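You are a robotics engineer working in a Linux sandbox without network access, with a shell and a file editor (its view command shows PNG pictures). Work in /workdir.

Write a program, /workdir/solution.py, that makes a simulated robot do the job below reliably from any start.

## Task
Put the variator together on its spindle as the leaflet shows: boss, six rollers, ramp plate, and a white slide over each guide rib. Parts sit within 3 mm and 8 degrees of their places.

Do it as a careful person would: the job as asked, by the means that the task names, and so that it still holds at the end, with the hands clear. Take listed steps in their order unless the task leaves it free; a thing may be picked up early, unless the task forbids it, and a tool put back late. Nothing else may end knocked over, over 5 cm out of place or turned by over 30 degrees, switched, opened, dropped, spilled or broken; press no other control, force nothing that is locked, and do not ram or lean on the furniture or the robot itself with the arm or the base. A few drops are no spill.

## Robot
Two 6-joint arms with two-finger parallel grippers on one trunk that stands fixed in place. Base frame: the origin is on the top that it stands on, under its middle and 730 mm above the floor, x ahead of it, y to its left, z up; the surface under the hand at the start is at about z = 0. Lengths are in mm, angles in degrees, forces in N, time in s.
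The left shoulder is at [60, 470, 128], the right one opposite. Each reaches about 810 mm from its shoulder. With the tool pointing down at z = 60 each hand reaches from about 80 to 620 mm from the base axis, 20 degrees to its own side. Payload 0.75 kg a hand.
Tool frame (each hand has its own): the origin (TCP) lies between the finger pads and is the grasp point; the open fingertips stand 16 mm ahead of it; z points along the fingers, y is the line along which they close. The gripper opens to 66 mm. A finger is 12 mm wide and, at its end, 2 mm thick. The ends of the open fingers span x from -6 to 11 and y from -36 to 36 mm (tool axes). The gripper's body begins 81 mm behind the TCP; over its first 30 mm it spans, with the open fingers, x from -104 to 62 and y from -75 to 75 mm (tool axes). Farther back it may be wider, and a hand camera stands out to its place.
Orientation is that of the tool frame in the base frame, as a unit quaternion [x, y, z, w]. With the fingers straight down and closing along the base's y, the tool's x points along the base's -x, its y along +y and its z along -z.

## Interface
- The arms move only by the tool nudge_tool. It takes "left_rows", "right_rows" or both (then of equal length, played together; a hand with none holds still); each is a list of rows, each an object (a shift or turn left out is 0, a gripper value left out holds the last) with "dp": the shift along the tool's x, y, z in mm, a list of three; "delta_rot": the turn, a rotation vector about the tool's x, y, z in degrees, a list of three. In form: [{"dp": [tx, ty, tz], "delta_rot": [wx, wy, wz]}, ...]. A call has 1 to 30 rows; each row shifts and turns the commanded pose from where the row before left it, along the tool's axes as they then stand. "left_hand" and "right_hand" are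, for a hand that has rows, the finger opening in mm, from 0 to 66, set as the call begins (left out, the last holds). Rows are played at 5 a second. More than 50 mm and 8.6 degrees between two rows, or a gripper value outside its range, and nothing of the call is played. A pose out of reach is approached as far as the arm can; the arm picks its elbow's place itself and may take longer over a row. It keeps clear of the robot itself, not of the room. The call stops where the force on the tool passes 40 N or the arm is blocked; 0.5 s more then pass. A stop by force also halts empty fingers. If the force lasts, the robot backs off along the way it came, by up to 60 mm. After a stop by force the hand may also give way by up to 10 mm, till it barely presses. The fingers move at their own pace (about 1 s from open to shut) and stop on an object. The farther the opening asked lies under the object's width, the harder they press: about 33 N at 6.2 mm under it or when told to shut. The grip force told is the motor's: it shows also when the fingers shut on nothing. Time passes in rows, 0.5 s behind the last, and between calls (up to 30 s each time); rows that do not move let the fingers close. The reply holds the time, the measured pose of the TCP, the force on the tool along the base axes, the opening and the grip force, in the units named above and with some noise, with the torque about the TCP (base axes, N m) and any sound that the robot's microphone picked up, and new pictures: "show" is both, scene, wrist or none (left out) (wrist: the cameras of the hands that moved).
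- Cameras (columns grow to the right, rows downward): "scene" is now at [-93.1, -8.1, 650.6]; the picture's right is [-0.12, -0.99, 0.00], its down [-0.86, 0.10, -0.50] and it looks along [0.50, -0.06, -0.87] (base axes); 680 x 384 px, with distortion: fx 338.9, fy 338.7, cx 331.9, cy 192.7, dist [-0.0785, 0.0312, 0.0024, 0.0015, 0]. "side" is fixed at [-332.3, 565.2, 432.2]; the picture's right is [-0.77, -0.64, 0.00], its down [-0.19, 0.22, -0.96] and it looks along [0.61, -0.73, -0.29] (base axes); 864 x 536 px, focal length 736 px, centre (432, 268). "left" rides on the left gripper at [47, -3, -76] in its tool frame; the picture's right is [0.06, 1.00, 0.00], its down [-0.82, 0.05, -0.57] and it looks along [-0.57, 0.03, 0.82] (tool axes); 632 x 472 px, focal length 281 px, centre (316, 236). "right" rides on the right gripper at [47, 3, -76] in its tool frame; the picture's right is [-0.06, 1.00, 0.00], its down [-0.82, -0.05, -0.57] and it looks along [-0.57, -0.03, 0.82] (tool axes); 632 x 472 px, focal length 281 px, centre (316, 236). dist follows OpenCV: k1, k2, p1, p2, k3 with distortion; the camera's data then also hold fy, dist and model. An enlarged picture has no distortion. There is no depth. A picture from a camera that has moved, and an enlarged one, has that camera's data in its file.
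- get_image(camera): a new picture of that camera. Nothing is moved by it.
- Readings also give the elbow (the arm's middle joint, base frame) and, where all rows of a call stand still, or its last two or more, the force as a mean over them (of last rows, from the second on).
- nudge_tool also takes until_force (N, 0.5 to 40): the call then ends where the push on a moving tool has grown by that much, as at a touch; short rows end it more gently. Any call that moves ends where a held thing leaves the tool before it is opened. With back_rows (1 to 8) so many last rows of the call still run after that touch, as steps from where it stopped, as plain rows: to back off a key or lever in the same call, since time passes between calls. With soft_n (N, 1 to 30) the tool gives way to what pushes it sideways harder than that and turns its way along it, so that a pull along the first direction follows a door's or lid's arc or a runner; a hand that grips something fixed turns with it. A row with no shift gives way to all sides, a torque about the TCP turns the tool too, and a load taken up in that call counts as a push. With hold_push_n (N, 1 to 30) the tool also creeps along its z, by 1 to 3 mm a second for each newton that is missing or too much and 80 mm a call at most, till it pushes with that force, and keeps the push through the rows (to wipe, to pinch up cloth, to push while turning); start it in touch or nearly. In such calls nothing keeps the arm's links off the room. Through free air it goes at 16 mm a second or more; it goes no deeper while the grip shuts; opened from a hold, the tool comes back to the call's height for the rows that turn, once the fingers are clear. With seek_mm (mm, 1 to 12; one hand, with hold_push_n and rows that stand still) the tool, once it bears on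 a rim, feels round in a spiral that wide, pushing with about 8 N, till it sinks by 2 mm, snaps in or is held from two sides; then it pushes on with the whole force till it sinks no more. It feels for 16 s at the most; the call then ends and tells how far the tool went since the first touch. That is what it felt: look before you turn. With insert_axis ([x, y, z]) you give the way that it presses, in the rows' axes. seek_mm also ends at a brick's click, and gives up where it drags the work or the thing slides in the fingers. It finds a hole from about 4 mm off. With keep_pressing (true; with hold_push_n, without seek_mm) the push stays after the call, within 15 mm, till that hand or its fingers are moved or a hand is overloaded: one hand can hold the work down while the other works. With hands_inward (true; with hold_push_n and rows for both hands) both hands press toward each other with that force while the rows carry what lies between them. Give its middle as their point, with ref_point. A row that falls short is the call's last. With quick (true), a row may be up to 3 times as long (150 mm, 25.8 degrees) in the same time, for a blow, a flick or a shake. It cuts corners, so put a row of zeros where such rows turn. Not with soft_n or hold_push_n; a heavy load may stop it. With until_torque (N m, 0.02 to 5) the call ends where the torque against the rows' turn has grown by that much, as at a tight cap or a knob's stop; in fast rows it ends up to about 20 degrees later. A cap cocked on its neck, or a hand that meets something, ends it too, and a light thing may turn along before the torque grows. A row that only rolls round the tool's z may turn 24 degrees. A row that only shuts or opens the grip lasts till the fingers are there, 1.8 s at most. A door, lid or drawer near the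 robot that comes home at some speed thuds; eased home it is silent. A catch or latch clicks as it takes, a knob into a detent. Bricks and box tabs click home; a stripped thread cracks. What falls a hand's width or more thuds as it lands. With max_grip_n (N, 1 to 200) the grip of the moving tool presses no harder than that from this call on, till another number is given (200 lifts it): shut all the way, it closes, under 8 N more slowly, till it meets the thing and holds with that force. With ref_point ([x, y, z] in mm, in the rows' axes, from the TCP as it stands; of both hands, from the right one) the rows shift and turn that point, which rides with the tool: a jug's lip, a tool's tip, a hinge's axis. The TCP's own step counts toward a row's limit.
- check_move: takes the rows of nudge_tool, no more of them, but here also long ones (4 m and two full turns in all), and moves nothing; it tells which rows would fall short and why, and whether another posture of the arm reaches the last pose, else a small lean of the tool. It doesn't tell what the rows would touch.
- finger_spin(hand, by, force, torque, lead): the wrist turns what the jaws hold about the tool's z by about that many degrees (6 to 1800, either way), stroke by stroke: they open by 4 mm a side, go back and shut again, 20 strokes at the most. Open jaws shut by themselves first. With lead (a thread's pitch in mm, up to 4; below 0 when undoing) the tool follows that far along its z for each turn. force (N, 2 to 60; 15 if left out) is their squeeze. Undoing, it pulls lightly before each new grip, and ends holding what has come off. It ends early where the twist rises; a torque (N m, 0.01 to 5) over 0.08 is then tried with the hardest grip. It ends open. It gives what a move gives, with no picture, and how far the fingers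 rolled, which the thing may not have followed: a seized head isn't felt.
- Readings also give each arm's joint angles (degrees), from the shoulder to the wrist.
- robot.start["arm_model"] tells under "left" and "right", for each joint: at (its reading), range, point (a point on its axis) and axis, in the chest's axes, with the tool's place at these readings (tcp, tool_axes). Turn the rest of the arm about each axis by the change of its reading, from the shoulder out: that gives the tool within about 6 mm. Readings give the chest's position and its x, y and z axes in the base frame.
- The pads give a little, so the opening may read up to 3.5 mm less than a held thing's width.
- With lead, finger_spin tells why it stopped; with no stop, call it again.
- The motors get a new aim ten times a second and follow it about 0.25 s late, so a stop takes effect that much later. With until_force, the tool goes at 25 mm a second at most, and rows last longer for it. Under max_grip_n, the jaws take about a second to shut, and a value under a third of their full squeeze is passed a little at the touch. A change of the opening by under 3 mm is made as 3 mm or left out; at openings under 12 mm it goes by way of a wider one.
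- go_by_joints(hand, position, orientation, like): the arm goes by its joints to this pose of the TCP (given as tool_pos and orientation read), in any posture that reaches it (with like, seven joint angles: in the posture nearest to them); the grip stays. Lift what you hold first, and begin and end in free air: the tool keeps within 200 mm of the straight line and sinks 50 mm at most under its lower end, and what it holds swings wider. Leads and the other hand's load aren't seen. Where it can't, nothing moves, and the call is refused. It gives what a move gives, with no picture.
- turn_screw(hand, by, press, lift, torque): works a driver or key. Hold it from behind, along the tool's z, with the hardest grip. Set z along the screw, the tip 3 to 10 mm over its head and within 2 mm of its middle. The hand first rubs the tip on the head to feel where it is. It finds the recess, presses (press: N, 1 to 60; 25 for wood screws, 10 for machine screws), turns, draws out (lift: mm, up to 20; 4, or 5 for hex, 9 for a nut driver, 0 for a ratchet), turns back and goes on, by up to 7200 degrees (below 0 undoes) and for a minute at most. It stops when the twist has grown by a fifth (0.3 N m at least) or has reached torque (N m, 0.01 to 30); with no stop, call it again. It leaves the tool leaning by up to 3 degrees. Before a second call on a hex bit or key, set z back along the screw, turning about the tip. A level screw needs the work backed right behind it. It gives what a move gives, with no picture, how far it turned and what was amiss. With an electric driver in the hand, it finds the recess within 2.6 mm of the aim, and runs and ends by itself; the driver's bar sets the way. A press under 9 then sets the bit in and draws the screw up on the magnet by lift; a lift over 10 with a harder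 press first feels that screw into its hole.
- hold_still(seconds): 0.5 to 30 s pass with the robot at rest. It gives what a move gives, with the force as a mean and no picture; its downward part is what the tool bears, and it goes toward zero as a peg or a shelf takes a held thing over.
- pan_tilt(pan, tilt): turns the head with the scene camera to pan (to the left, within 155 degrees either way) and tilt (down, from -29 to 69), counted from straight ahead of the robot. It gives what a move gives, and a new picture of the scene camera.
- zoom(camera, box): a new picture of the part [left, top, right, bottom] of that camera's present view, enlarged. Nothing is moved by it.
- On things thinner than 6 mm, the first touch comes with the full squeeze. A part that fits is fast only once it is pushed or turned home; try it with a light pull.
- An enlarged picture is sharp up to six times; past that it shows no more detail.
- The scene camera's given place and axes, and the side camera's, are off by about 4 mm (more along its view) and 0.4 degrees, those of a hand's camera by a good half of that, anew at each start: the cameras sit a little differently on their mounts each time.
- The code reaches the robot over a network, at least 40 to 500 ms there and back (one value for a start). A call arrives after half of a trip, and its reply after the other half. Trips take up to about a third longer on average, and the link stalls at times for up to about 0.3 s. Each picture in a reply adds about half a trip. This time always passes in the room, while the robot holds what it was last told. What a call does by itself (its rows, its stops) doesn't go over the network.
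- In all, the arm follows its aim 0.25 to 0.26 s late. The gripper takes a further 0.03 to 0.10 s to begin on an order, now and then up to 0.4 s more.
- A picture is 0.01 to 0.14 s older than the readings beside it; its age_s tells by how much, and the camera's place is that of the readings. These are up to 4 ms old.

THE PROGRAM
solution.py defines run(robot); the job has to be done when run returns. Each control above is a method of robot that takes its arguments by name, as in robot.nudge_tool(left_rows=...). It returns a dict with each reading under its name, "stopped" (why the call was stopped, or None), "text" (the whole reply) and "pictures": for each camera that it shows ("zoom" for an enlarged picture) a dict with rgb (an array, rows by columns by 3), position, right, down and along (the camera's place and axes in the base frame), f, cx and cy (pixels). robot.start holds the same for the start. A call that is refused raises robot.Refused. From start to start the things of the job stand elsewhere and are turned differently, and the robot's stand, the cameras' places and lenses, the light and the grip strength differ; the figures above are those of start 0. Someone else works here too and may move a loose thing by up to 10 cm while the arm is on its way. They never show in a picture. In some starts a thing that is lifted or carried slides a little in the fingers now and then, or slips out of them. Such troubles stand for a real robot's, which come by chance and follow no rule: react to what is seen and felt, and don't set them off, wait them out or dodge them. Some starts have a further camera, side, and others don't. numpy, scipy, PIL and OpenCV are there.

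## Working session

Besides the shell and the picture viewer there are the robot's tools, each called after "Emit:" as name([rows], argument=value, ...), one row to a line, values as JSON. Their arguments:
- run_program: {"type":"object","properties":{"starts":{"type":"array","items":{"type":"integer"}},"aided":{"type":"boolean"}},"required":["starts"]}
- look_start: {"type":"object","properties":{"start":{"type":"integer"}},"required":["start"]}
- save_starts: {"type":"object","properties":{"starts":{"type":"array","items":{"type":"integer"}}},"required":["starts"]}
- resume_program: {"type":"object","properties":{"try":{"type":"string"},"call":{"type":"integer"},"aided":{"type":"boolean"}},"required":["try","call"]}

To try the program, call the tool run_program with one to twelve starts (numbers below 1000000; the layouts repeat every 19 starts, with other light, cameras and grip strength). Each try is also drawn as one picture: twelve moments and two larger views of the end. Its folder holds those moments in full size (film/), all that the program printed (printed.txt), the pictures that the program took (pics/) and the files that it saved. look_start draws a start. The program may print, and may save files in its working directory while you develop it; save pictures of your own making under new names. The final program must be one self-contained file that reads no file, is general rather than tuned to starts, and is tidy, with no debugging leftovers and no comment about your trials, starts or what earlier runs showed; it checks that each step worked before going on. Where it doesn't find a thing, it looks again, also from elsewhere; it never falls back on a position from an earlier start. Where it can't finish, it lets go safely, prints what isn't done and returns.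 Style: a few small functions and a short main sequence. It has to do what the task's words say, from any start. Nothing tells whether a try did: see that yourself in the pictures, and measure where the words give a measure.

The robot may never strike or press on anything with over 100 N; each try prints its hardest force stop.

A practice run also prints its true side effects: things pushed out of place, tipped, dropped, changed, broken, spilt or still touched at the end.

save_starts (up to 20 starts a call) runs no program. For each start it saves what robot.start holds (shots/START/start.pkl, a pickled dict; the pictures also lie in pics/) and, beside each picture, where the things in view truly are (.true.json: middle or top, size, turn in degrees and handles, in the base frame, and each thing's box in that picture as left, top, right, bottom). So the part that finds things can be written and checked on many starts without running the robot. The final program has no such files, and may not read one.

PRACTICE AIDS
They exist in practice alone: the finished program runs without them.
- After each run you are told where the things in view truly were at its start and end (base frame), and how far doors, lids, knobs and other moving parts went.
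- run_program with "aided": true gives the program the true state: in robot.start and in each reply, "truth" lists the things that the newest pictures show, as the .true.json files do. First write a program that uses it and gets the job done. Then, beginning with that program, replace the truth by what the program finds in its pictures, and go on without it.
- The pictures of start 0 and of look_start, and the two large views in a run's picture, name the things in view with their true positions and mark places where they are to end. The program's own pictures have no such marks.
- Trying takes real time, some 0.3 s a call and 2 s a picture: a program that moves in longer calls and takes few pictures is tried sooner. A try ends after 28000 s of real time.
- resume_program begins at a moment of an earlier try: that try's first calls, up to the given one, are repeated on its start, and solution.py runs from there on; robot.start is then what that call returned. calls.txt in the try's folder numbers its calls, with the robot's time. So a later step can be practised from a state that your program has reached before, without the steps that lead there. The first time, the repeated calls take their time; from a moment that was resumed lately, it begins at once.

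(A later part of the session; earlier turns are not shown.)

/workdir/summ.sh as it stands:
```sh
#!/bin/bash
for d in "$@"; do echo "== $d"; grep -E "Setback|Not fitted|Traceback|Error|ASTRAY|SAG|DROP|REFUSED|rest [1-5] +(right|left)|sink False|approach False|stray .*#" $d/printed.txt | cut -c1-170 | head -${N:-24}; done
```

Emit:
run_program(starts=[115,116,117,118,128,129,130,131,132,121,125,119])

```text
start 115: the program ran to its end; ended at 822 s after 430 calls; force stops 0; side effects: none; picture: runs/051_start115/film.png
truly, at the start (base frame, mm): variator boss middle [444.0, 33.0, 19.0], turned 123.0 degrees; ramp plate middle [429.0, -413.0, 7.0], turned -131.0 degrees; roller weight middle [321.0, -430.0, 9.0], turned 3.0 degrees; roller weight middle [205.0, -337.0, 17.0], turned 92.0 degrees; roller weight middle [259.0, -221.0, 17.0], turned 106.0 degrees; roller weight middle [398.0, -297.0, 7.0], turned -143.0 degrees; roller weight middle [437.0, -181.0, 9.0], turned -141.0 degrees; roller weight middle [272.0, -59.0, 9.0], turned -64.0 degrees; plate slide middle [181.0, -70.0, 8.0], turned -23.0 degrees; plate slide middle [231.0, -150.0, 8.0], turned 33.0 degrees; plate slide middle [438.0, -59.0, 8.0], turned -151.0 degrees; new float middle [272.0, 85.0, 11.0], turned -90.0 degrees; cracked float middle [427.0, 180.0, 11.0], turned -90.0 degrees; roller holder middle [245.0, -285.0, 5.0], turned -91.0 degrees; jet baffle middle [267.0, 310.0, 5.0], turned -90.0 degrees; bowl nut middle [327.0, 315.0, 7.0], turned -90.0 degrees
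truly, at the end (base frame, mm): variator boss middle [337.0, -120.0, 39.0], turned 91.0 degrees; ramp plate middle [337.0, -120.0, 65.0], turned 150.0 degrees; roller weight middle [324.0, -142.0, 43.0], turned 61.0 degrees; roller weight middle [324.0, -97.0, 43.0], turned 120.0 degrees; roller weight middle [311.0, -120.0, 43.0], turned -180.0 degrees; roller weight middle [350.0, -97.0, 43.0], turned 63.0 degrees; roller weight middle [362.0, -121.0, 43.0], turned 180.0 degrees; roller weight middle [349.0, -142.0, 43.0], turned -61.0 degrees; plate slide middle [337.0, -162.0, 62.0], turned -90.0 degrees; plate slide middle [373.0, -99.0, 62.0], turned 30.0 degrees; plate slide middle [301.0, -100.0, 62.0], turned 150.0 degrees; float bowl middle [282.0, 380.0, 22.0], turned -90.0 degrees; jet baffle middle [267.0, 310.0, 5.0], turned -90.0 degrees; bowl nut middle [327.0, 315.0, 7.0], turned -90.0 degrees; roller holder middle [245.0, -285.0, 5.0], turned -90.0 degrees; rocker carrier middle [395.0, 482.0, 21.0], turned -90.0 degrees

start 116: the program ran to its end; ended at 932 s after 545 calls; force stops 0; side effects: none; picture: runs/051_start116/film.png
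truly, at the start (base frame, mm): variator boss middle [374.0, -209.0, 19.0], turned 41.0 degrees; ramp plate middle [174.0, -210.0, 7.0], turned -173.0 degrees; roller weight middle [264.0, -23.0, 9.0], turned 132.0 degrees; roller weight middle [232.0, 55.0, 9.0], turned 81.0 degrees; roller weight middle [428.0, -70.0, 9.0], turned 94.0 degrees; roller weight middle [432.0, -153.0, 9.0], turned 136.0 degrees; roller weight middle [425.0, -20.0, 9.0], turned -75.0 degrees; roller weight middle [390.0, -282.0, 9.0], turned 129.0 degrees; plate slide middle [439.0, 28.0, 8.0], turned -155.0 degrees; plate slide middle [367.0, 57.0, 8.0], turned -116.0 degrees; plate slide middle [331.0, 58.0, 8.0], turned -40.0 degrees; new float middle [272.0, 135.0, 11.0], turned -90.0 degrees; roller holder middle [292.0, -245.0, 5.0], turned -90.0 degrees; cracked float middle [427.0, 230.0, 11.0], turned -90.0 degrees; leaflet middle [614.0, -214.0, 133.0], turned -89.0 degrees; leaflet middle [621.0, 260.0, 133.0], turned -90.0 degrees
truly, at the end (base frame, mm): variator boss middle [337.0, -70.0, 39.0], turned 154.0 degrees; ramp plate middle [337.0, -70.0, 65.0], turned -90.0 degrees; roller weight middle [363.0, -70.0, 43.0], turned -180.0 degrees; roller weight middle [350.0, -49.0, 43.0], turned 60.0 degrees; roller weight middle [324.0, -92.0, 43.0], turned -120.0 degrees; roller weight middle [325.0, -48.0, 43.0], turned 120.0 degrees; roller weight middle [311.0, -70.0, 43.0], turned 180.0 degrees; roller weight middle [349.0, -92.0, 43.0], turned -60.0 degrees; plate slide middle [301.0, -49.0, 62.0], turned 150.0 degrees; plate slide middle [337.0, -112.0, 62.0], turned -90.0 degrees; plate slide middle [373.0, -50.0, 62.0], turned 30.0 degrees; float bowl middle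 [282.0, 430.0, 22.0], turned -90.0 degrees; jet baffle middle [267.0, 360.0, 5.0], turned -90.0 degrees; bowl nut middle [327.0, 365.0, 7.0], turned -90.0 degrees; scrap tray middle [412.0, 370.0, 12.0], turned -90.0 degrees; roller holder middle [292.0, -245.0, 5.0], turned -90.0 degrees

start 117: the program ran to its end; ended at 879 s after 504 calls; force stops 0; side effects: none; picture: runs/051_start117/film.png
truly, at the start (base frame, mm): variator boss middle [115.0, -166.0, 19.0], turned 86.0 degrees; ramp plate middle [404.0, -287.0, 7.0], turned -84.0 degrees; roller weight middle [460.0, -125.0, 9.0], turned 24.0 degrees; roller weight middle [421.0, -111.0, 9.0], turned -12.0 degrees; roller weight middle [319.0, 43.0, 9.0], turned -28.0 degrees; roller weight middle [254.0, -18.0, 9.0], turned 1.0 degrees; roller weight middle [188.0, -164.0, 9.0], turned 73.0 degrees; roller weight middle [425.0, -30.0, 9.0], turned -103.0 degrees; plate slide middle [371.0, -180.0, 8.0], turned -67.0 degrees; plate slide middle [478.0, -193.0, 8.0], turned -162.0 degrees; plate slide middle [376.0, 61.0, 8.0], turned 25.0 degrees; roller holder middle [292.0, -245.0, 5.0], turned -90.0 degrees; new float middle [272.0, 135.0, 11.0], turned -90.0 degrees; leaflet middle [614.0, -213.0, 133.0], turned -94.0 degrees; cracked float middle [427.0, 230.0, 11.0], turned -90.0 degrees; jet baffle middle [267.0, 360.0, 5.0], turned -90.0 degrees
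truly, at the end (base frame, mm): variator boss middle [337.0, -70.0, 39.0], turned 45.0 degrees; ramp plate middle [337.0, -70.0, 65.0], turned -90.0 degrees; roller weight middle [350.0, -92.0, 43.0], turned -59.0 degrees; roller weight middle [311.0, -70.0, 43.0], turned 0.0 degrees; roller weight middle [350.0, -48.0, 43.0], turned 60.0 degrees; roller weight middle [325.0, -48.0, 43.0], turned -60.0 degrees; roller weight middle [363.0, -70.0, 43.0], turned -1.0 degrees; roller weight middle [324.0, -92.0, 43.0], turned 59.0 degrees; plate slide middle [373.0, -49.0, 62.0], turned 30.0 degrees; plate slide middle [301.0, -49.0, 62.0], turned 150.0 degrees; plate slide middle [337.0, -112.0, 62.0], turned -90.0 degrees; float bowl middle [282.0, 430.0, 22.0], turned -90.0 degrees; jet baffle middle [267.0, 360.0, 5.0], turned -90.0 degrees; bowl nut middle [327.0, 365.0, 7.0], turned -90.0 degrees; scrap tray middle [412.0, 370.0, 12.0], turned -90.0 degrees; roller holder middle [292.0, -245.0, 5.0], turned -90.0 degrees

start 118: the program ran to its end; ended at 792 s after 505 calls; force stops 0; side effects: none; picture: runs/051_start118/film.png
truly, at the start (base frame, mm): variator boss middle [226.0, 56.0, 19.0], turned 77.0 degrees; ramp plate middle [420.0, -219.0, 7.0], turned -9.0 degrees; roller weight middle [261.0, -19.0, 9.0], turned -49.0 degrees; roller weight middle [445.0, 7.0, 9.0], turned 50.0 degrees; roller weight middle [422.0, -115.0, 9.0], turned 135.0 degrees; roller weight middle [384.0, -140.0, 9.0], turned 178.0 degrees; roller weight middle [450.0, -49.0, 9.0], turned -17.0 degrees; roller weight middle [162.0, -374.0, 9.0], turned -105.0 degrees; plate slide middle [159.0, -52.0, 8.0], turned -19.0 degrees; plate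 slide middle [154.0, -116.0, 8.0], turned -130.0 degrees; plate slide middle [377.0, 144.0, 8.0], turned 7.0 degrees; new float middle [272.0, 135.0, 11.0], turned -90.0 degrees; roller holder middle [292.0, -245.0, 5.0], turned -90.0 degrees; cracked float middle [427.0, 230.0, 11.0], turned -90.0 degrees; bowl nut middle [327.0, 365.0, 7.0], turned -90.0 degrees; jet baffle middle [267.0, 360.0, 5.0], turned -90.0 degrees
truly, at the end (base frame, mm): variator boss middle [337.0, -70.0, 39.0], turned -135.0 degrees; ramp plate middle [337.0, -70.0, 65.0], turned 30.0 degrees; roller weight middle [362.0, -70.0, 43.0], turned 0.0 degrees; roller weight middle [350.0, -91.0, 43.0], turned 119.0 degrees; roller weight middle [310.0, -70.0, 43.0], turned -179.0 degrees; roller weight middle [325.0, -92.0, 43.0], turned -120.0 degrees; roller weight middle [324.0, -48.0, 43.0], turned 120.0 degrees; roller weight middle [350.0, -47.0, 43.0], turned -121.0 degrees; plate slide middle [373.0, -49.0, 62.0], turned 30.0 degrees; plate slide middle [337.0, -112.0, 62.0], turned -90.0 degrees; plate slide middle [300.0, -49.0, 62.0], turned 150.0 degrees; float bowl middle [282.0, 430.0, 22.0], turned -90.0 degrees; jet baffle middle [267.0, 360.0, 5.0], turned -90.0 degrees; bowl nut middle [327.0, 365.0, 7.0], turned -90.0 degrees; scrap tray middle [412.0, 370.0, 12.0], turned -90.0 degrees; roller holder middle [292.0, -245.0, 5.0], turned -90.0 degrees

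start 128: the program ran to its end; ended at 647 s after 444 calls; force stops 2, the hardest at 52 N; side effects: none; picture: runs/051_start128/film.png
truly, at the start (base frame, mm): variator boss middle [481.0, -5.0, 19.0], turned 138.0 degrees; ramp plate middle [442.0, -362.0, 7.0], turned -23.0 degrees; roller weight middle [149.0, -87.0, 9.0], turned -76.0 degrees; roller weight middle [446.0, -53.0, 9.0], turned 177.0 degrees; roller weight middle [183.0, 54.0, 9.0], turned -78.0 degrees; roller weight middle [350.0, 10.0, 7.0], turned 158.0 degrees; roller weight middle [381.0, -259.0, 9.0], turned 164.0 degrees; roller weight middle [106.0, -135.0, 9.0], turned -108.0 degrees; plate slide middle [194.0, -115.0, 8.0], turned -79.0 degrees; plate slide middle [473.0, -128.0, 8.0], turned 54.0 degrees; plate slide middle [390.0, -199.0, 8.0], turned 3.0 degrees; new float middle [272.0, 135.0, 11.0], turned -90.0 degrees; cracked float middle [427.0, 230.0, 11.0], turned -90.0 degrees; leaflet middle [629.0, -253.0, 133.0], turned -91.0 degrees; roller holder middle [292.0, -245.0, 5.0], turned -90.0 degrees; leaflet middle [621.0, 260.0, 133.0], turned -90.0 degrees
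truly, at the end (base frame, mm): variator boss middle [337.0, -70.0, 39.0], turned -179.0 degrees; ramp plate middle [337.0, -70.0, 65.0], turned -90.0 degrees; roller weight middle [363.0, -70.0, 43.0], turned 179.0 degrees; roller weight middle [325.0, -92.0, 43.0], turned 60.0 degrees; roller weight middle [350.0, -92.0, 43.0], turned 120.0 degrees; roller weight middle [312.0, -70.0, 43.0], turned 0.0 degrees; roller weight middle [349.0, -48.0, 43.0], turned -120.0 degrees; plate slide middle [373.0, -49.0, 62.0], turned 30.0 degrees; plate slide middle [300.0, -49.0, 62.0], turned 150.0 degrees; plate slide middle [337.0, -112.0, 62.0], turned -90.0 degrees; float bowl middle [282.0, 430.0, 22.0], turned -90.0 degrees; jet baffle middle [267.0, 360.0, 5.0], turned -90.0 degrees; bowl nut middle [327.0, 365.0, 7.0], turned -90.0 degrees; scrap tray middle [412.0, 370.0, 12.0], turned -90.0 degrees; roller holder middle [292.0, -245.0, 5.0], turned -90.0 degrees; rocker carrier middle [395.0, 532.0, 21.0], turned -90.0 degrees

start 129: the program ran to its end; ended at 780 s after 443 calls; force stops 0; side effects: none; picture: runs/051_start129/film.png
truly, at the start (base frame, mm): variator boss middle [270.0, -1.0, 19.0], turned -39.0 degrees; ramp plate middle [430.0, -195.0, 7.0], turned 124.0 degrees; roller weight middle [240.0, -115.0, 9.0], turned -32.0 degrees; roller weight middle [371.0, -393.0, 9.0], turned 96.0 degrees; roller weight middle [121.0, -231.0, 9.0], turned 99.0 degrees; roller weight middle [158.0, -37.0, 9.0], turned -118.0 degrees; roller weight middle [414.0, 49.0, 9.0], turned 92.0 degrees; roller weight middle [461.0, 88.0, 9.0], turned 63.0 degrees; plate slide middle [453.0, 125.0, 8.0], turned -58.0 degrees;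 plate slide middle [494.0, -38.0, 8.0], turned 15.0 degrees; plate slide middle [215.0, -44.0, 8.0], turned -128.0 degrees; roller holder middle [292.0, -245.0, 5.0], turned -90.0 degrees; new float middle [272.0, 135.0, 11.0], turned -90.0 degrees; cracked float middle [427.0, 230.0, 11.0], turned -90.0 degrees; leaflet middle [626.0, -218.0, 133.0], turned -92.0 degrees; leaflet middle [621.0, 260.0, 133.0], turned -90.0 degrees
truly, at the end (base frame, mm): variator boss middle [337.0, -70.0, 39.0], turned -159.0 degrees; ramp plate middle [337.0, -69.0, 65.0], turned -90.0 degrees; roller weight middle [363.0, -70.0, 43.0], turned 180.0 degrees; roller weight middle [312.0, -70.0, 43.0], turned 0.0 degrees; roller weight middle [350.0, -47.0, 43.0], turned 60.0 degrees; roller weight middle [324.0, -47.0, 43.0], turned -60.0 degrees; roller weight middle [350.0, -91.0, 43.0], turned 120.0 degrees; roller weight middle [324.0, -93.0, 43.0], turned 61.0 degrees; plate slide middle [337.0, -112.0, 62.0], turned -90.0 degrees; plate slide middle [373.0, -49.0, 62.0], turned 30.0 degrees; plate slide middle [301.0, -49.0, 62.0], turned 150.0 degrees; float bowl middle [282.0, 430.0, 22.0], turned -90.0 degrees; jet baffle middle [267.0, 360.0, 5.0], turned -90.0 degrees; bowl nut middle [327.0, 365.0, 7.0], turned -90.0 degrees; scrap tray middle [412.0, 370.0, 12.0], turned -90.0 degrees; roller holder middle [292.0, -245.0, 5.0], turned -90.0 degrees

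start 130: the program ran to its end; ended at 843 s after 498 calls; force stops 0; side effects: none; picture: runs/051_start130/film.png
truly, at the start (base frame, mm): variator boss middle [133.0, -99.0, 19.0], turned -156.0 degrees; ramp plate middle [413.0, -234.0, 7.0], turned -91.0 degrees; roller weight middle [425.0, -32.0, 9.0], turned -14.0 degrees; roller weight middle [472.0, -66.0, 9.0], turned 92.0 degrees; roller weight middle [255.0, -120.0, 9.0], turned -156.0 degrees; roller weight middle [247.0, -350.0, 9.0], turned 154.0 degrees; roller weight middle [420.0, -349.0, 9.0], turned -55.0 degrees; roller weight middle [208.0, -157.0, 9.0], turned 75.0 degrees; plate slide middle [361.0, 70.0, 8.0], turned 67.0 degrees; plate slide middle [434.0, 7.0, 8.0], turned -139.0 degrees; plate slide middle [206.0, -21.0, 8.0], turned 28.0 degrees; roller holder middle [292.0, -245.0, 5.0], turned -90.0 degrees; new float middle [272.0, 135.0, 11.0], turned -90.0 degrees; leaflet middle [612.0, -218.0, 133.0], turned -86.0 degrees; cracked float middle [427.0, 230.0, 11.0], turned -90.0 degrees; jet baffle middle [267.0, 360.0, 5.0], turned -90.0 degrees
truly, at the end (base frame, mm): variator boss middle [337.0, -70.0, 39.0], turned -46.0 degrees; ramp plate middle [337.0, -70.0, 65.0], turned 150.0 degrees; roller weight middle [325.0, -92.0, 43.0], turned -122.0 degrees; roller weight middle [350.0, -92.0, 43.0], turned 120.0 degrees; roller weight middle [362.0, -70.0, 43.0], turned 179.0 degrees; roller weight middle [349.0, -48.0, 43.0], turned -121.0 degrees; roller weight middle [312.0, -70.0, 43.0], turned 180.0 degrees; roller weight middle [324.0, -49.0, 43.0], turned 120.0 degrees; plate slide middle [301.0, -49.0, 62.0], turned 150.0 degrees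; plate slide middle [373.0, -49.0, 62.0], turned 30.0 degrees; plate slide middle [337.0, -112.0, 62.0], turned -90.0 degrees; float bowl middle [282.0, 430.0, 22.0], turned -90.0 degrees; jet baffle middle [267.0, 360.0, 5.0], turned -90.0 degrees; bowl nut middle [327.0, 365.0, 7.0], turned -90.0 degrees; scrap tray middle [412.0, 370.0, 12.0], turned -90.0 degrees; roller holder middle [292.0, -245.0, 5.0], turned -90.0 degrees

start 131: the program ran to its end; ended at 781 s after 442 calls; force stops 0; side effects: none; picture: runs/051_start131/film.png
truly, at the start (base frame, mm): variator boss middle [235.0, -176.0, 19.0], turned -171.0 degrees; ramp plate middle [426.0, -279.0, 7.0], turned -162.0 degrees; roller weight middle [486.0, -35.0, 9.0], turned -95.0 degrees; roller weight middle [304.0, 3.0, 9.0], turned -129.0 degrees; roller weight middle [387.0, -58.0, 9.0], turned 135.0 degrees; roller weight middle [424.0, 19.0, 9.0], turned 83.0 degrees; roller weight middle [170.0, -147.0, 9.0], turned 51.0 degrees; roller weight middle [160.0, -367.0, 9.0], turned 168.0 degrees; plate slide middle [172.0, -213.0, 8.0], turned 132.0 degrees; plate slide middle [272.0, -41.0, 8.0], turned -72.0 degrees; plate slide middle [321.0, 72.0, 8.0], turned 119.0 degrees; new float middle [272.0, 85.0, 11.0], turned -90.0 degrees; roller holder middle [292.0, -295.0, 5.0], turned -90.0 degrees; cracked float middle [427.0, 180.0, 11.0], turned -90.0 degrees; leaflet middle [621.0, -240.0, 133.0], turned -90.0 degrees; jet baffle middle [267.0, 310.0, 5.0], turned -90.0 degrees
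truly, at the end (base frame, mm): variator boss middle [337.0, -120.0, 39.0], turned -167.0 degrees; ramp plate middle [337.0, -120.0, 65.0], turned 150.0 degrees; roller weight middle [324.0, -141.0, 43.0], turned 60.0 degrees; roller weight middle [312.0, -120.0, 43.0], turned 1.0 degrees; roller weight middle [363.0, -119.0, 43.0], turned -180.0 degrees; roller weight middle [324.0, -98.0, 43.0], turned 119.0 degrees; roller weight middle [350.0, -143.0, 43.0], turned 120.0 degrees; roller weight middle [350.0, -97.0, 43.0], turned -121.0 degrees; plate slide middle [337.0, -161.0, 62.0], turned -90.0 degrees; plate slide middle [373.0, -99.0, 62.0], turned 30.0 degrees; plate slide middle [300.0, -99.0, 62.0], turned 150.0 degrees; float bowl middle [282.0, 380.0, 22.0], turned -90.0 degrees; jet baffle middle [267.0, 310.0, 5.0], turned -90.0 degrees; bowl nut middle [327.0, 315.0, 7.0], turned -90.0 degrees; roller holder middle [292.0, -295.0, 5.0], turned -90.0 degrees; rocker carrier middle [395.0, 482.0, 21.0], turned -90.0 degrees

start 132: the program ran to its end; ended at 820 s after 478 calls; force stops 0; side effects: none; picture: runs/051_start132/film.png
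truly, at the start (base frame, mm): variator boss middle [457.0, 25.0, 19.0], turned 141.0 degrees; ramp plate middle [443.0, -335.0, 7.0], turned -171.0 degrees; roller weight middle [323.0, 58.0, 9.0], turned 136.0 degrees; roller weight middle [219.0, 28.0, 9.0], turned -65.0 degrees; roller weight middle [212.0, -99.0, 9.0], turned 27.0 degrees; roller weight middle [483.0, -118.0, 9.0], turned 169.0 degrees; roller weight middle [407.0, -189.0, 9.0], turned 39.0 degrees; roller weight middle [178.0, -219.0, 9.0], turned -179.0 degrees; plate slide middle [154.0, -125.0, 8.0], turned 86.0 degrees; plate slide middle [280.0, 10.0, 8.0], turned 27.0 degrees; plate slide middle [394.0, 95.0, 8.0], turned 66.0 degrees; new float middle [272.0, 135.0, 11.0], turned -90.0 degrees; cracked float middle [427.0, 230.0, 11.0], turned -90.0 degrees; roller holder middle [292.0, -245.0, 5.0], turned -90.0 degrees; bowl nut middle [327.0, 365.0, 7.0], turned -90.0 degrees; jet baffle middle [267.0, 360.0, 5.0], turned -90.0 degrees
truly, at the end (base frame, mm): variator boss middle [337.0, -70.0, 39.0], turned 52.0 degrees; ramp plate middle [337.0, -70.0, 65.0], turned 150.0 degrees; roller weight middle [311.0, -70.0, 43.0], turned 1.0 degrees; roller weight middle [349.0, -48.0, 43.0], turned 60.0 degrees; roller weight middle [362.0, -70.0, 43.0], turned 1.0 degrees; roller weight middle [324.0, -93.0, 43.0], turned 60.0 degrees; roller weight middle [349.0, -92.0, 43.0], turned -60.0 degrees; roller weight middle [324.0, -48.0, 43.0], turned -60.0 degrees; plate slide middle [337.0, -112.0, 62.0], turned -90.0 degrees; plate slide middle [372.0, -50.0, 62.0], turned 30.0 degrees; plate slide middle [301.0, -49.0, 62.0], turned 150.0 degrees; float bowl middle [282.0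, 430.0, 22.0], turned -90.0 degrees; jet baffle middle [267.0, 360.0, 5.0], turned -90.0 degrees; bowl nut middle [327.0, 365.0, 7.0], turned -90.0 degrees; scrap tray middle [412.0, 370.0, 12.0], turned -90.0 degrees; roller holder middle [292.0, -245.0, 5.0], turned -90.0 degrees

start 121: the program ran to its end; ended at 1051 s after 638 calls; force stops 0; side effects: none; picture: runs/051_start121/film.png
truly, at the start (base frame, mm): variator boss middle [236.0, 80.0, 19.0], turned -171.0 degrees; ramp plate middle [381.0, -54.0, 7.0], turned 92.0 degrees; roller weight middle [340.0, -378.0, 9.0], turned -13.0 degrees; roller weight middle [380.0, -173.0, 7.0], turned 144.0 degrees; roller weight middle [131.0, -79.0, 9.0], turned 131.0 degrees; roller weight middle [428.0, -184.0, 9.0], turned 23.0 degrees; roller weight middle [363.0, -191.0, 7.0], turned -94.0 degrees; roller weight middle [29.0, -230.0, 9.0], turned 166.0 degrees; plate slide middle [83.0, -174.0, 8.0], turned 131.0 degrees; plate slide middle [165.0, -214.0, 8.0], turned 47.0 degrees; plate slide middle [170.0, -79.0, 8.0], turned -22.0 degrees; rocker carrier middle [345.0, 532.0, 21.0], turned -90.0 degrees; scrap tray middle [362.0, 370.0, 12.0], turned -90.0 degrees; float bowl middle [232.0, 430.0, 22.0], turned -90.0 degrees; roller holder middle [242.0, -245.0, 5.0], turned -90.0 degrees; bowl nut middle [277.0, 365.0, 7.0], turned -90.0 degrees
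truly, at the end (base frame, mm): variator boss middle [287.0, -70.0, 39.0], turned 145.0 degrees; ramp plate middle [287.0, -70.0, 65.0], turned -90.0 degrees; roller weight middle [274.0, -92.0, 43.0], turned 60.0 degrees; roller weight middle [261.0, -70.0, 43.0], turned -179.0 degrees; roller weight middle [312.0, -70.0, 43.0], turned 179.0 degrees; roller weight middle [274.0, -48.0, 43.0], turned -60.0 degrees; roller weight middle [299.0, -48.0, 43.0], turned 60.0 degrees; roller weight middle [299.0, -92.0, 43.0], turned 120.0 degrees; plate slide middle [323.0, -49.0, 62.0], turned 31.0 degrees; plate slide middle [251.0, -50.0, 62.0], turned 150.0 degrees; plate slide middle [287.0, -112.0, 62.0], turned -90.0 degrees; float bowl middle [232.0, 430.0, 22.0], turned -90.0 degrees; bowl nut middle [277.0, 365.0, 7.0], turned -90.0 degrees; jet baffle middle [217.0, 360.0, 5.0], turned -90.0 degrees; scrap tray middle [362.0, 370.0, 12.0], turned -90.0 degrees; rocker carrier middle [345.0, 532.0, 21.0], turned -90.0 degrees

start 125: the program ran to its end; ended at 689 s after 473 calls; force stops 0; side effects: none; picture: runs/051_start125/film.png
truly, at the start (base frame, mm): variator boss middle [396.0, 4.0, 19.0], turned 52.0 degrees; ramp plate middle [438.0, -277.0, 7.0], turned 103.0 degrees; roller weight middle [196.0, 102.0, 9.0], turned -82.0 degrees; roller weight middle [413.0, -137.0, 9.0], turned -129.0 degrees; roller weight middle [482.0, -58.0, 9.0], turned 138.0 degrees; roller weight middle [148.0, -105.0, 9.0], turned 112.0 degrees; roller weight middle [213.0, 41.0, 9.0], turned -108.0 degrees; roller weight middle [455.0, -147.0, 9.0], turned -100.0 degrees; plate slide middle [455.0, 101.0, 8.0], turned 175.0 degrees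; plate slide middle [406.0, 116.0, 8.0], turned -2.0 degrees; plate slide middle [268.0, 7.0, 8.0], turned 170.0 degrees; roller holder middle [292.0, -245.0, 5.0], turned -90.0 degrees; new float middle [272.0, 135.0, 11.0], turned -90.0 degrees; cracked float middle [427.0, 230.0, 11.0], turned -90.0 degrees; leaflet middle [626.0, -179.0, 133.0], turned -92.0 degrees; bowl nut middle [327.0, 365.0, 7.0], turned -90.0 degrees
truly, at the end (base frame, mm): variator boss middle [337.0, -70.0, 39.0], turned 87.0 degrees; ramp plate middle [337.0, -70.0, 65.0], turned 31.0 degrees; roller weight middle [349.0, -92.0, 43.0], turned 120.0 degrees; roller weight middle [351.0, -47.0, 43.0], turned -120.0 degrees; roller weight middle [311.0, -70.0, 43.0], turned 0.0 degrees; roller weight middle [362.0, -70.0, 43.0], turned 0.0 degrees; roller weight middle [324.0, -48.0, 43.0], turned -59.0 degrees; roller weight middle [324.0, -92.0, 43.0], turned 61.0 degrees; plate slide middle [373.0, -49.0, 62.0], turned 30.0 degrees; plate slide middle [301.0, -49.0, 62.0], turned 151.0 degrees; plate slide middle [337.0, -111.0, 62.0], turned -90.0 degrees; float bowl middle [282.0, 430.0, 22.0], turned -90.0 degrees; jet baffle middle [267.0, 360.0, 5.0], turned -90.0 degrees; bowl nut middle [327.0, 365.0, 7.0], turned -90.0 degrees; scrap tray middle [412.0, 370.0, 12.0], turned -90.0 degrees; roller holder middle [292.0, -245.0, 5.0], turned -90.0 degrees

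start 119: the program ran to its end; ended at 564 s after 389 calls; force stops 0; side effects: none; picture: runs/051_start119/film.png
truly, at the start (base frame, mm): variator boss middle [243.0, 24.0, 19.0], turned 25.0 degrees; ramp plate middle [373.0, -273.0, 7.0], turned -10.0 degrees; roller weight middle [170.0, -125.0, 9.0], turned 168.0 degrees; roller weight middle [175.0, -338.0, 9.0], turned -138.0 degrees; roller weight middle [259.0, -290.0, 17.0], turned 96.0 degrees; roller weight middle [320.0, -337.0, 9.0], turned 150.0 degrees; roller weight middle [200.0, -81.0, 9.0], turned 41.0 degrees; roller weight middle [376.0, -90.0, 9.0], turned -37.0 degrees; plate slide middle [165.0, -186.0, 8.0], turned -137.0 degrees; plate slide middle [293.0, 89.0, 8.0], turned 99.0 degrees; plate slide middle [359.0, -155.0, 8.0], turned 18.0 degrees; rocker carrier middle [345.0, 532.0, 21.0], turned -90.0 degrees; scrap tray middle [362.0, 370.0, 12.0], turned -90.0 degrees; float bowl middle [232.0, 430.0, 22.0], turned -90.0 degrees; bowl nut middle [277.0, 365.0, 7.0], turned -90.0 degrees; leaflet middle [570.0, -251.0, 133.0], turned -88.0 degrees
truly, at the end (base frame, mm): variator boss middle [287.0, -69.0, 39.0], turned -110.0 degrees; ramp plate middle [287.0, -70.0, 65.0], turned 30.0 degrees; roller weight middle [274.0, -48.0, 43.0], turned -60.0 degrees; roller weight middle [300.0, -47.0, 43.0], turned 59.0 degrees; roller weight middle [300.0, -93.0, 43.0], turned 121.0 degrees; roller weight middle [313.0, -70.0, 43.0], turned 0.0 degrees; roller weight middle [275.0, -92.0, 43.0], turned -120.0 degrees; plate slide middle [287.0, -112.0, 62.0], turned -90.0 degrees; plate slide middle [251.0, -49.0, 62.0], turned 150.0 degrees;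 plate slide middle [323.0, -49.0, 62.0], turned 30.0 degrees; float bowl middle [232.0, 430.0, 22.0], turned -90.0 degrees; bowl nut middle [277.0, 365.0, 7.0], turned -90.0 degrees; jet baffle middle [217.0, 360.0, 5.0], turned -90.0 degrees; scrap tray middle [362.0, 370.0, 12.0], turned -90.0 degrees; rocker carrier middle [345.0, 532.0, 21.0], turned -90.0 degrees; roller holder middle [242.0, -245.0, 5.0], turned -90.0 degrees
```

```bash
cd /workdir; N=20 ./summ.sh runs/050* runs/051*; ls runs/051_start128 | grep -v jpg | grep -v state_
```

```text
== runs/050_start114
== runs/051_start115
 376.1 PLAN roller [ 399. -291.    7.] rest 1  right yaw -120 lean -35 w 18 cost 6.0 -> seat None [155.  35.   9.] lean 55 cost 6.6
== runs/051_start116
 126.0    sink False [ 0.21  0.08 27.12] [-0.6 -2.2 13.3]
Setback: the right arm was stopped (stopped in row 6 (right hand): the held thing left the tool; the commanded pose is now the measured one)
Setback: the left arm was stopped (stopped in row 4 (left hand): the held thing left the tool; the commanded pose is now the measured one)
 606.6   stray slide [298. -44.  67.] 0.21 [302.4 -45.9  61.5] [-0.01 -0.03  1.  ] # [49, 50]
 606.6   stray slide [310. -49.  85.] 0.27 [300.3 -46.   74.7] [ 0.52  0.85 -0.  ] # [51, 52]
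 606.6   stray slide [330. -24.  71.] 0.13 [338.4 -24.6  81.4] [-0.12  0.92  0.38] # [53, 54]
 606.6   stray slide [317. -24.  61.] 0.14 [314.1 -18.1  60.8] [ 0.49 -0.87 -0.09] # [55, 56]
 735.5    sink False [ 0.1  -1.9   3.78] [ 0.4 -0.3  9.2]
 892.2    sink False [ 0.79 -2.28  2.35] [-3.5 -5.7 14. ]
== runs/051_start117
== runs/051_start118
== runs/051_start119
 196.4    sink False [1.09 1.5  6.22] [-1.5 -3.2 14.2]
== runs/051_start121
Setback: the boss is not where it was
 109.3 PLAN boss [142. -22.  12.] rest 1  right yaw -53 lean 0 w 38 cost 0.9 -> seat None [125. -10.  12.] lean 0 cost 0.9
Setback: the fingers have not closed on the boss
 148.8 PLAN boss [125.   0.  12.] rest 1  left yaw -143 lean 45 w 24 cost 7.3 -> seat None [215.  35.  19.] lean -45 cost 4.9
 347.3 PLAN roller [ 363. -190.    7.] rest 1  right yaw -75 lean -35 w 18 cost 6.0 -> seat None [ 110. -100.    9.] lean 55 cost 10.1
 425.9 PLAN roller [ 380. -172.    7.] rest 1  right yaw -90 lean -35 w 18 cost 6.2 -> seat None [ 110. -100.    9.] lean 55 cost 10.1
 594.6    sink False [-0.61 -0.61  5.67] [-2.  -1.3 17.7]
 641.3    sink False [-0.48  0.32  6.89] [-2.3 -4.6 15.5]
 790.8    sink False [-1.69  1.31  3.5 ] [-0.9 -1.4 11.4]
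 807.9    sink False [-0.66 -0.08  3.21] [-1.2 -1.7 13.8]
 837.5    sink False [ 0.41 -1.72  3.71] [-2.1 -4.1 14.5]
 848.1    sink False [-1.03 -0.39  3.44] [-1.8 -2.  15.4]
Setback: the slide does not go in
 877.0   stray slide [247. -47.  67.] 0.39 [244.  -43.9  58.9] [-0.77  0.45  0.45] # [63, 64]
 877.0   stray slide [329. -45.  69.] 0.27 [322.3 -48.2  75.8] [-0.48  0.87  0.06] # [65, 66]
 877.0   stray slide [261. -27.  61.] 0.19 [251.5 -35.9  62.1] [-0.7   0.57  0.44] # [67, 68]
 877.0   stray slide [281. -18.  61.] 0.16 [281.8 -19.9  60.4] [ 0.12 -0.94 -0.33] # [69, 70]
== runs/051_start125
== runs/051_start128
Setback: the right arm was stopped (stopped in row 4 (right hand): the held thing left the tool; the commanded pose is now the measured one)
Setback: the right arm was stopped (stopped in row 5 (right hand): the force on the tool passed its limit at 46 N (the readings are from after the stop); the commanded po
Setback: the right arm was stopped (stopped in row 5 (right hand): the force on the tool passed its limit at 52 N (the readings are from after the stop); the commanded po
Setback: the right arm was stopped (stopped in row 6 (right hand): the held thing left the tool; the commanded pose is now the measured one)
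 212.3    sink False [-0.02 -0.65  2.27] [-2.6 -3.5  9.1]
 297.6 PLAN roller [355.  13.   7.] rest 1  left yaw 60 lean -35 w 18 cost 5.2 -> seat None [ 110. -190.    9.] lean 55 cost 7.1
== runs/051_start129
 651.6    sink False [-0.91  1.09  4.03] [-2.6 -0.9 10.5]
 749.4    sink False [-1.44  2.21  3.21] [-0.5  0.4 14.3]
== runs/051_start130
 100.9    sink False [-0.23  0.33 27.32] [-2.6 -4.2 16.5]
 115.6    sink False [-0.12 -1.54 25.71] [-3.4 -4.2 16.7]
 135.7    sink False [-1.08  2.11 27.61] [-1.8  0.2 16.1]
 154.0    sink False [-1.38  0.02  2.75] [-2.  -3.5 15.6]
== runs/051_start131
 219.8    sink False [0.41 0.78 6.97] [ 0.4 -0.6 18.3]
 659.6    sink False [ 4.19  4.9  13.41] [-0.5 -1.9 21. ]
== runs/051_start132
Setback: the fingers have not closed on the boss
calls.txt
close_106.pkl
close_322.pkl
close_358.pkl
close_443.pkl
film
film.png
pics
printed.txt
solution.py
```

```bash
cd /workdir && sed -n 1,75p runs/051_start128/printed.txt | cut -c1-330; sed -n 55,110p runs/051_start128/calls.txt | cut -c1-200
```

```text
   8.7   sight_pulley # 1 0.74 gap [-1.22  4.2  -1.35  3.5   0.26  0.33]
  14.2   sight_pulley # 2 0.79 gap [ 0.86 -1.44  0.48  1.43  1.61  1.41]
  19.4   sight_pulley # 3 0.72 gap [-0.22  0.77 -0.12  1.36  1.28  1.51]
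  23.1   sight_pulley # 4 0.74 gap [ 0.1   0.1   0.34 -0.05  0.1   0.06]
  28.0   sight_pulley # 5 0.75 gap [-0.32 -0.09 -0.14  0.07  0.11  0.07]
  28.0 CAL left 5 [ 2.15  3.38 -1.17  0.04 -0.01  0.15 -0.38 -0.21  0.08  1.65 -1.08  0.77  0.6  -0.07  1.79  0.05 -0.06 -0.05] pulley [342.18 -66.94  49.5 ]
  33.1   sight_pulley # 6 0.75 gap [-3.59 -1.51 -0.14  1.42  1.84  1.49]
  37.2   sight_pulley # 7 0.80 gap [-5.82 -3.14 -1.07  1.47  1.78  1.51]
  40.8   sight_pulley # 8 0.80 gap [ 0.17 -0.18  0.31  1.61  1.36  1.56]
  48.7   sight_pulley # 9 0.81 gap [-0.09  0.02 -0.38  0.02  0.07 -0.01]
  52.2   sight_pulley # 10 0.78 gap [ 0.21 -0.19  0.1   0.03 -0.07 -0.19]
  52.2 CAL right 5 [ 1.9   2.11 -1.71 -0.29  0.    0.2  -0.08 -0.02 -0.1  -0.13 -0.51  0.11 -1.3  -2.25 -3.25  0.12 -0.    0.01] pulley [342.18 -66.94  49.5 ]
  54.5   recognise boss 0.44 [305. -41.  12.] rest 1
  54.5   recognise boss 0.20 [ 200. -122.   12.] rest 1
  54.5   recognise boss 0.58 [485.  -2.  19.] rest 0
  54.5 PLAN boss [485.  -2.  19.] rest 0  right yaw 60 lean 20 w 24 cost 3.3 -> seat None [215. -25.  19.] lean 20 cost 2.5
  60.6   sight_part # 11 0.65 gap [ 2.02  0.99 -1.89 -1.42  0.48 -7.39]
  76.7    approach True [ 0.9  -0.31  1.57]
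  91.2    approach True [ 0.05 -0.9   1.62]
  92.4    sink True [-0.71  0.18  1.04] [0.1 0.6 6. ]
 100.3   recognise boss 0.54 [213. -25.  19.] rest 0
 100.3 PLAN boss [213. -25.  19.] rest 0  right yaw 75 lean 0 w 24 cost 0.8 -> seat 0 [342. -67.  39.] lean 0 cost 6.6
 105.2   sight_part # 12 0.75 gap [ 0.89  1.63 -4.53  0.   -0.25 -8.  ]
 109.9    approach True [ 0.65 -0.18  0.17]
 119.2   sight_held # 13 0.58 gap [-0.1   0.03  0.13 -0.   -2.13  0.01] [   2.35   -0.03   27.72  108.54 -141.45   -2.  ]
 119.2   pulley_error # 14 0.77 gap [ 0.06  0.09  0.   -0.   -0.   -0.01]
 124.3    approach True [-0.5  -0.5   1.98]
 128.5   !! sink the right arm was stopped (stopped in row 4 (right hand): the held thing left the tool; the commanded pose is now the measured one)
Setback: the right arm was stopped (stopped in row 4 (right hand): the held thing left the tool; the commanded pose is now the measured one)
Setback: the right arm was stopped (stopped in row 5 (right hand): the force on the tool passed its limit at 46 N (the readings are from after the stop); the commanded pose is now the measured one)
Setback: the right arm was stopped (stopped in row 5 (right hand): the force on the tool passed its limit at 52 N (the readings are from after the stop); the commanded pose is now the measured one)
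Setback: the right arm was stopped (stopped in row 6 (right hand): the held thing left the tool; the commanded pose is now the measured one)
 136.8   pulley_error # 15 0.76 gap [-0.03  0.09 -0.02  0.    0.   -0.  ]
 142.4   pulley_error # 16 0.76 gap [ 0.09  0.4   0.07  0.01 -0.01 -0.02]
 142.4   seated boss True 0.63 0.63 [-0.6 -0.2  0.9  0.7  2.1  0. ]
 144.7   recognise roller 0.61 [154. -85.   9.] rest 0
 144.7 PLAN roller [154. -85.   9.] rest 0  right yaw 103 lean 0 w 14 cost 1.4 -> seat 5 [367. -67.  43.] lean 15 cost 7.8
 151.0   sight_part # 17 0.62 gap [ 0.41 -0.34  1.07 -0.    0.01  0.38]
 155.9    approach True [-0.34 -0.39  0.54]
 164.9   sight_held # 18 0.45 gap [ 0.35 -0.19  0.69 -0.12 -0.    0.4 ] [   3.11   -0.17   14.89   -0.47 -127.08  127.06]
 164.9   pulley_error # 19 0.65 gap [ 0.1  -0.11  0.08  0.01 -0.    0.  ]
 170.4    approach True [ 0.27 -0.42  1.74]
 171.6    sink True [-0.02  0.07  1.04] [-1.8 -1.8  7.7]
 179.2   recognise roller 0.64 [ 111. -132.    9.] rest 0
 179.2 PLAN roller [ 111. -132.    9.] rest 0  right yaw 73 lean -10 w 14 cost 2.2 -> seat 1 [329. -45.  43.] lean 15 cost 7.8
 185.1   sight_part # 20 0.62 gap [-0.3  -0.27  1.31 -0.09 -0.29 -1.14]
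 190.0    approach True [-0.73 -0.76  1.09]
 198.8   sight_held # 21 0.54 gap [-0.08  0.14  1.37 -0.    0.    0.03] [   3.54   -0.11   13.62   10.71  122.05 -122.07]
 198.8   pulley_error # 22 0.66 gap [-0.22  0.31  0.08 -0.01  0.02 -0.02]
 209.9    approach True [ 0.26 -0.19 -1.29]
 212.3    sink False [-0.02 -0.65  2.27] [-2.6 -3.5  9.1]
 219.8   recognise roller 0.58 [ 386. -256.    9.] rest 0
 219.8 PLAN roller [ 386. -256.    9.] rest 0  right yaw -15 lean 0 w 14 cost 1.8 -> seat 0 [355. -45.  43.] lean 15 cost 7.9
 225.1   sight_part # 23 0.70 gap [-0.26  0.21  1.26 -0.1   0.03 -1.36]
 235.4    approach True [ 0.1   0.85 -0.5 ]
 243.9   sight_held # 24 0.47 gap [ 0.04  0.17  0.16  0.06  0.11 -0.39] [  2.92  -0.03  16.4  -90.02  -0.32   0.32]
 243.9   pulley_error # 25 0.66 gap [ 0.02  0.08  0.12  0.01  0.   -0.05]
 249.4    approach True [0.74 0.18 1.05]
 250.6    sink True [-0.07  0.08 -0.32] [-0.2 -0.2  7.5]
 257.4   recognise roller 0.67 [188.  56.   9.] rest 0
 257.4 PLAN roller [188.  56.   9.] rest 0  right yaw 103 lean 0 w 14 cost 1.7 -> seat 4 [355. -89.  43.] lean 15 cost 8.0
 263.0   sight_part # 26 0.65 gap [ 0.16 -0.2   1.34 -0.04  0.17 -1.28]
 267.3    approach True [-0.24 -0.74  0.63]
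 277.9   sight_held # 27 0.50 gap [ 0.02 -0.09 -0.54 -0.03  0.05  0.17] [   3.5    -0.11   15.94   -0.2  -127.2   127.18]
 277.9   pulley_error # 28 0.67 gap [-0.03 -0.21  0.11  0.   -0.   -0.01]
 289.1    approach True [-0.48 -0.64  0.64]
 290.3    sink True [ 0.56 -0.69  0.09] [-1.8 -2.   3.2]
 297.6   recognise roller 0.66 [355.  13.   7.] rest 1
 297.6 PLAN roller [355.  13.   7.] rest 1  left yaw 60 lean -35 w 18 cost 5.2 -> seat None [ 110. -190.    9.] lean 55 cost 7.1
 303.7   sight_part # 29 0.70 gap [ 1.65  1.85  6.03 -0.11  0.05 -8.  ]
 314.2    approach True [-0.54 -0.08  0.31]
 332.2    approach True [ 2.9  -0.22  1.88]
 333.2    sink True [ 0.97 -1.2   0.23] [0.5 1.5 3.9]
 340.8   recognise roller 0.56 [ 110. -193.    9.] rest 0
 340.8 PLAN roller [ 110. -193.    9.] rest 0  right yaw 154 lean -20 w 14 cost 4.4 -> seat 2 [317. -67.  43.] lean 15 cost 8.1
55 65.1 s nudge_tool
56 67.7 s nudge_tool
57 69.7 s nudge_tool
58 70.9 s nudge_tool
59 73.5 s nudge_tool
60 75.5 s nudge_tool
61 76.7 s nudge_tool
62 78.1 s nudge_tool
63 79.5 s nudge_tool
64 81.5 s nudge_tool
65 83.0 s go_by_joints
66 84.4 s go_by_joints
67 88.4 s nudge_tool
68 89.8 s nudge_tool
69 91.2 s nudge_tool
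70 92.4 s nudge_tool
71 94.7 s nudge_tool
72 96.7 s nudge_tool
73 98.3 s nudge_tool
74 100.3 s go_by_joints
75 100.4 s zoom
76 100.6 s zoom
77 101.6 s check_move
78 103.4 s go_by_joints
79 105.2 s nudge_tool
80 105.3 s zoom
81 107.1 s nudge_tool
82 108.5 s nudge_tool
83 109.9 s nudge_tool
84 111.5 s nudge_tool
85 113.1 s nudge_tool
86 114.9 s nudge_tool
87 116.5 s go_by_joints
88 118.0 s go_by_joints
89 119.2 s nudge_tool
90 119.3 s zoom
91 121.4 s nudge_tool
92 122.8 s nudge_tool
93 124.3 s nudge_tool
94 125.8 s nudge_tool
95 127.1 s nudge_tool
96 128.5 s nudge_tool
97 130.1 s nudge_tool
98 131.6 s nudge_tool
99 133.7 s nudge_tool
100 134.8 s go_by_joints
101 136.8 s nudge_tool
102 136.9 s zoom
103 139.2 s go_by_joints
104 141.2 s go_by_joints
105 142.4 s nudge_tool
106 142.5 s zoom
107 144.7 s go_by_joints
108 144.8 s zoom
109 144.9 s zoom
110 146.9 s check_move
```

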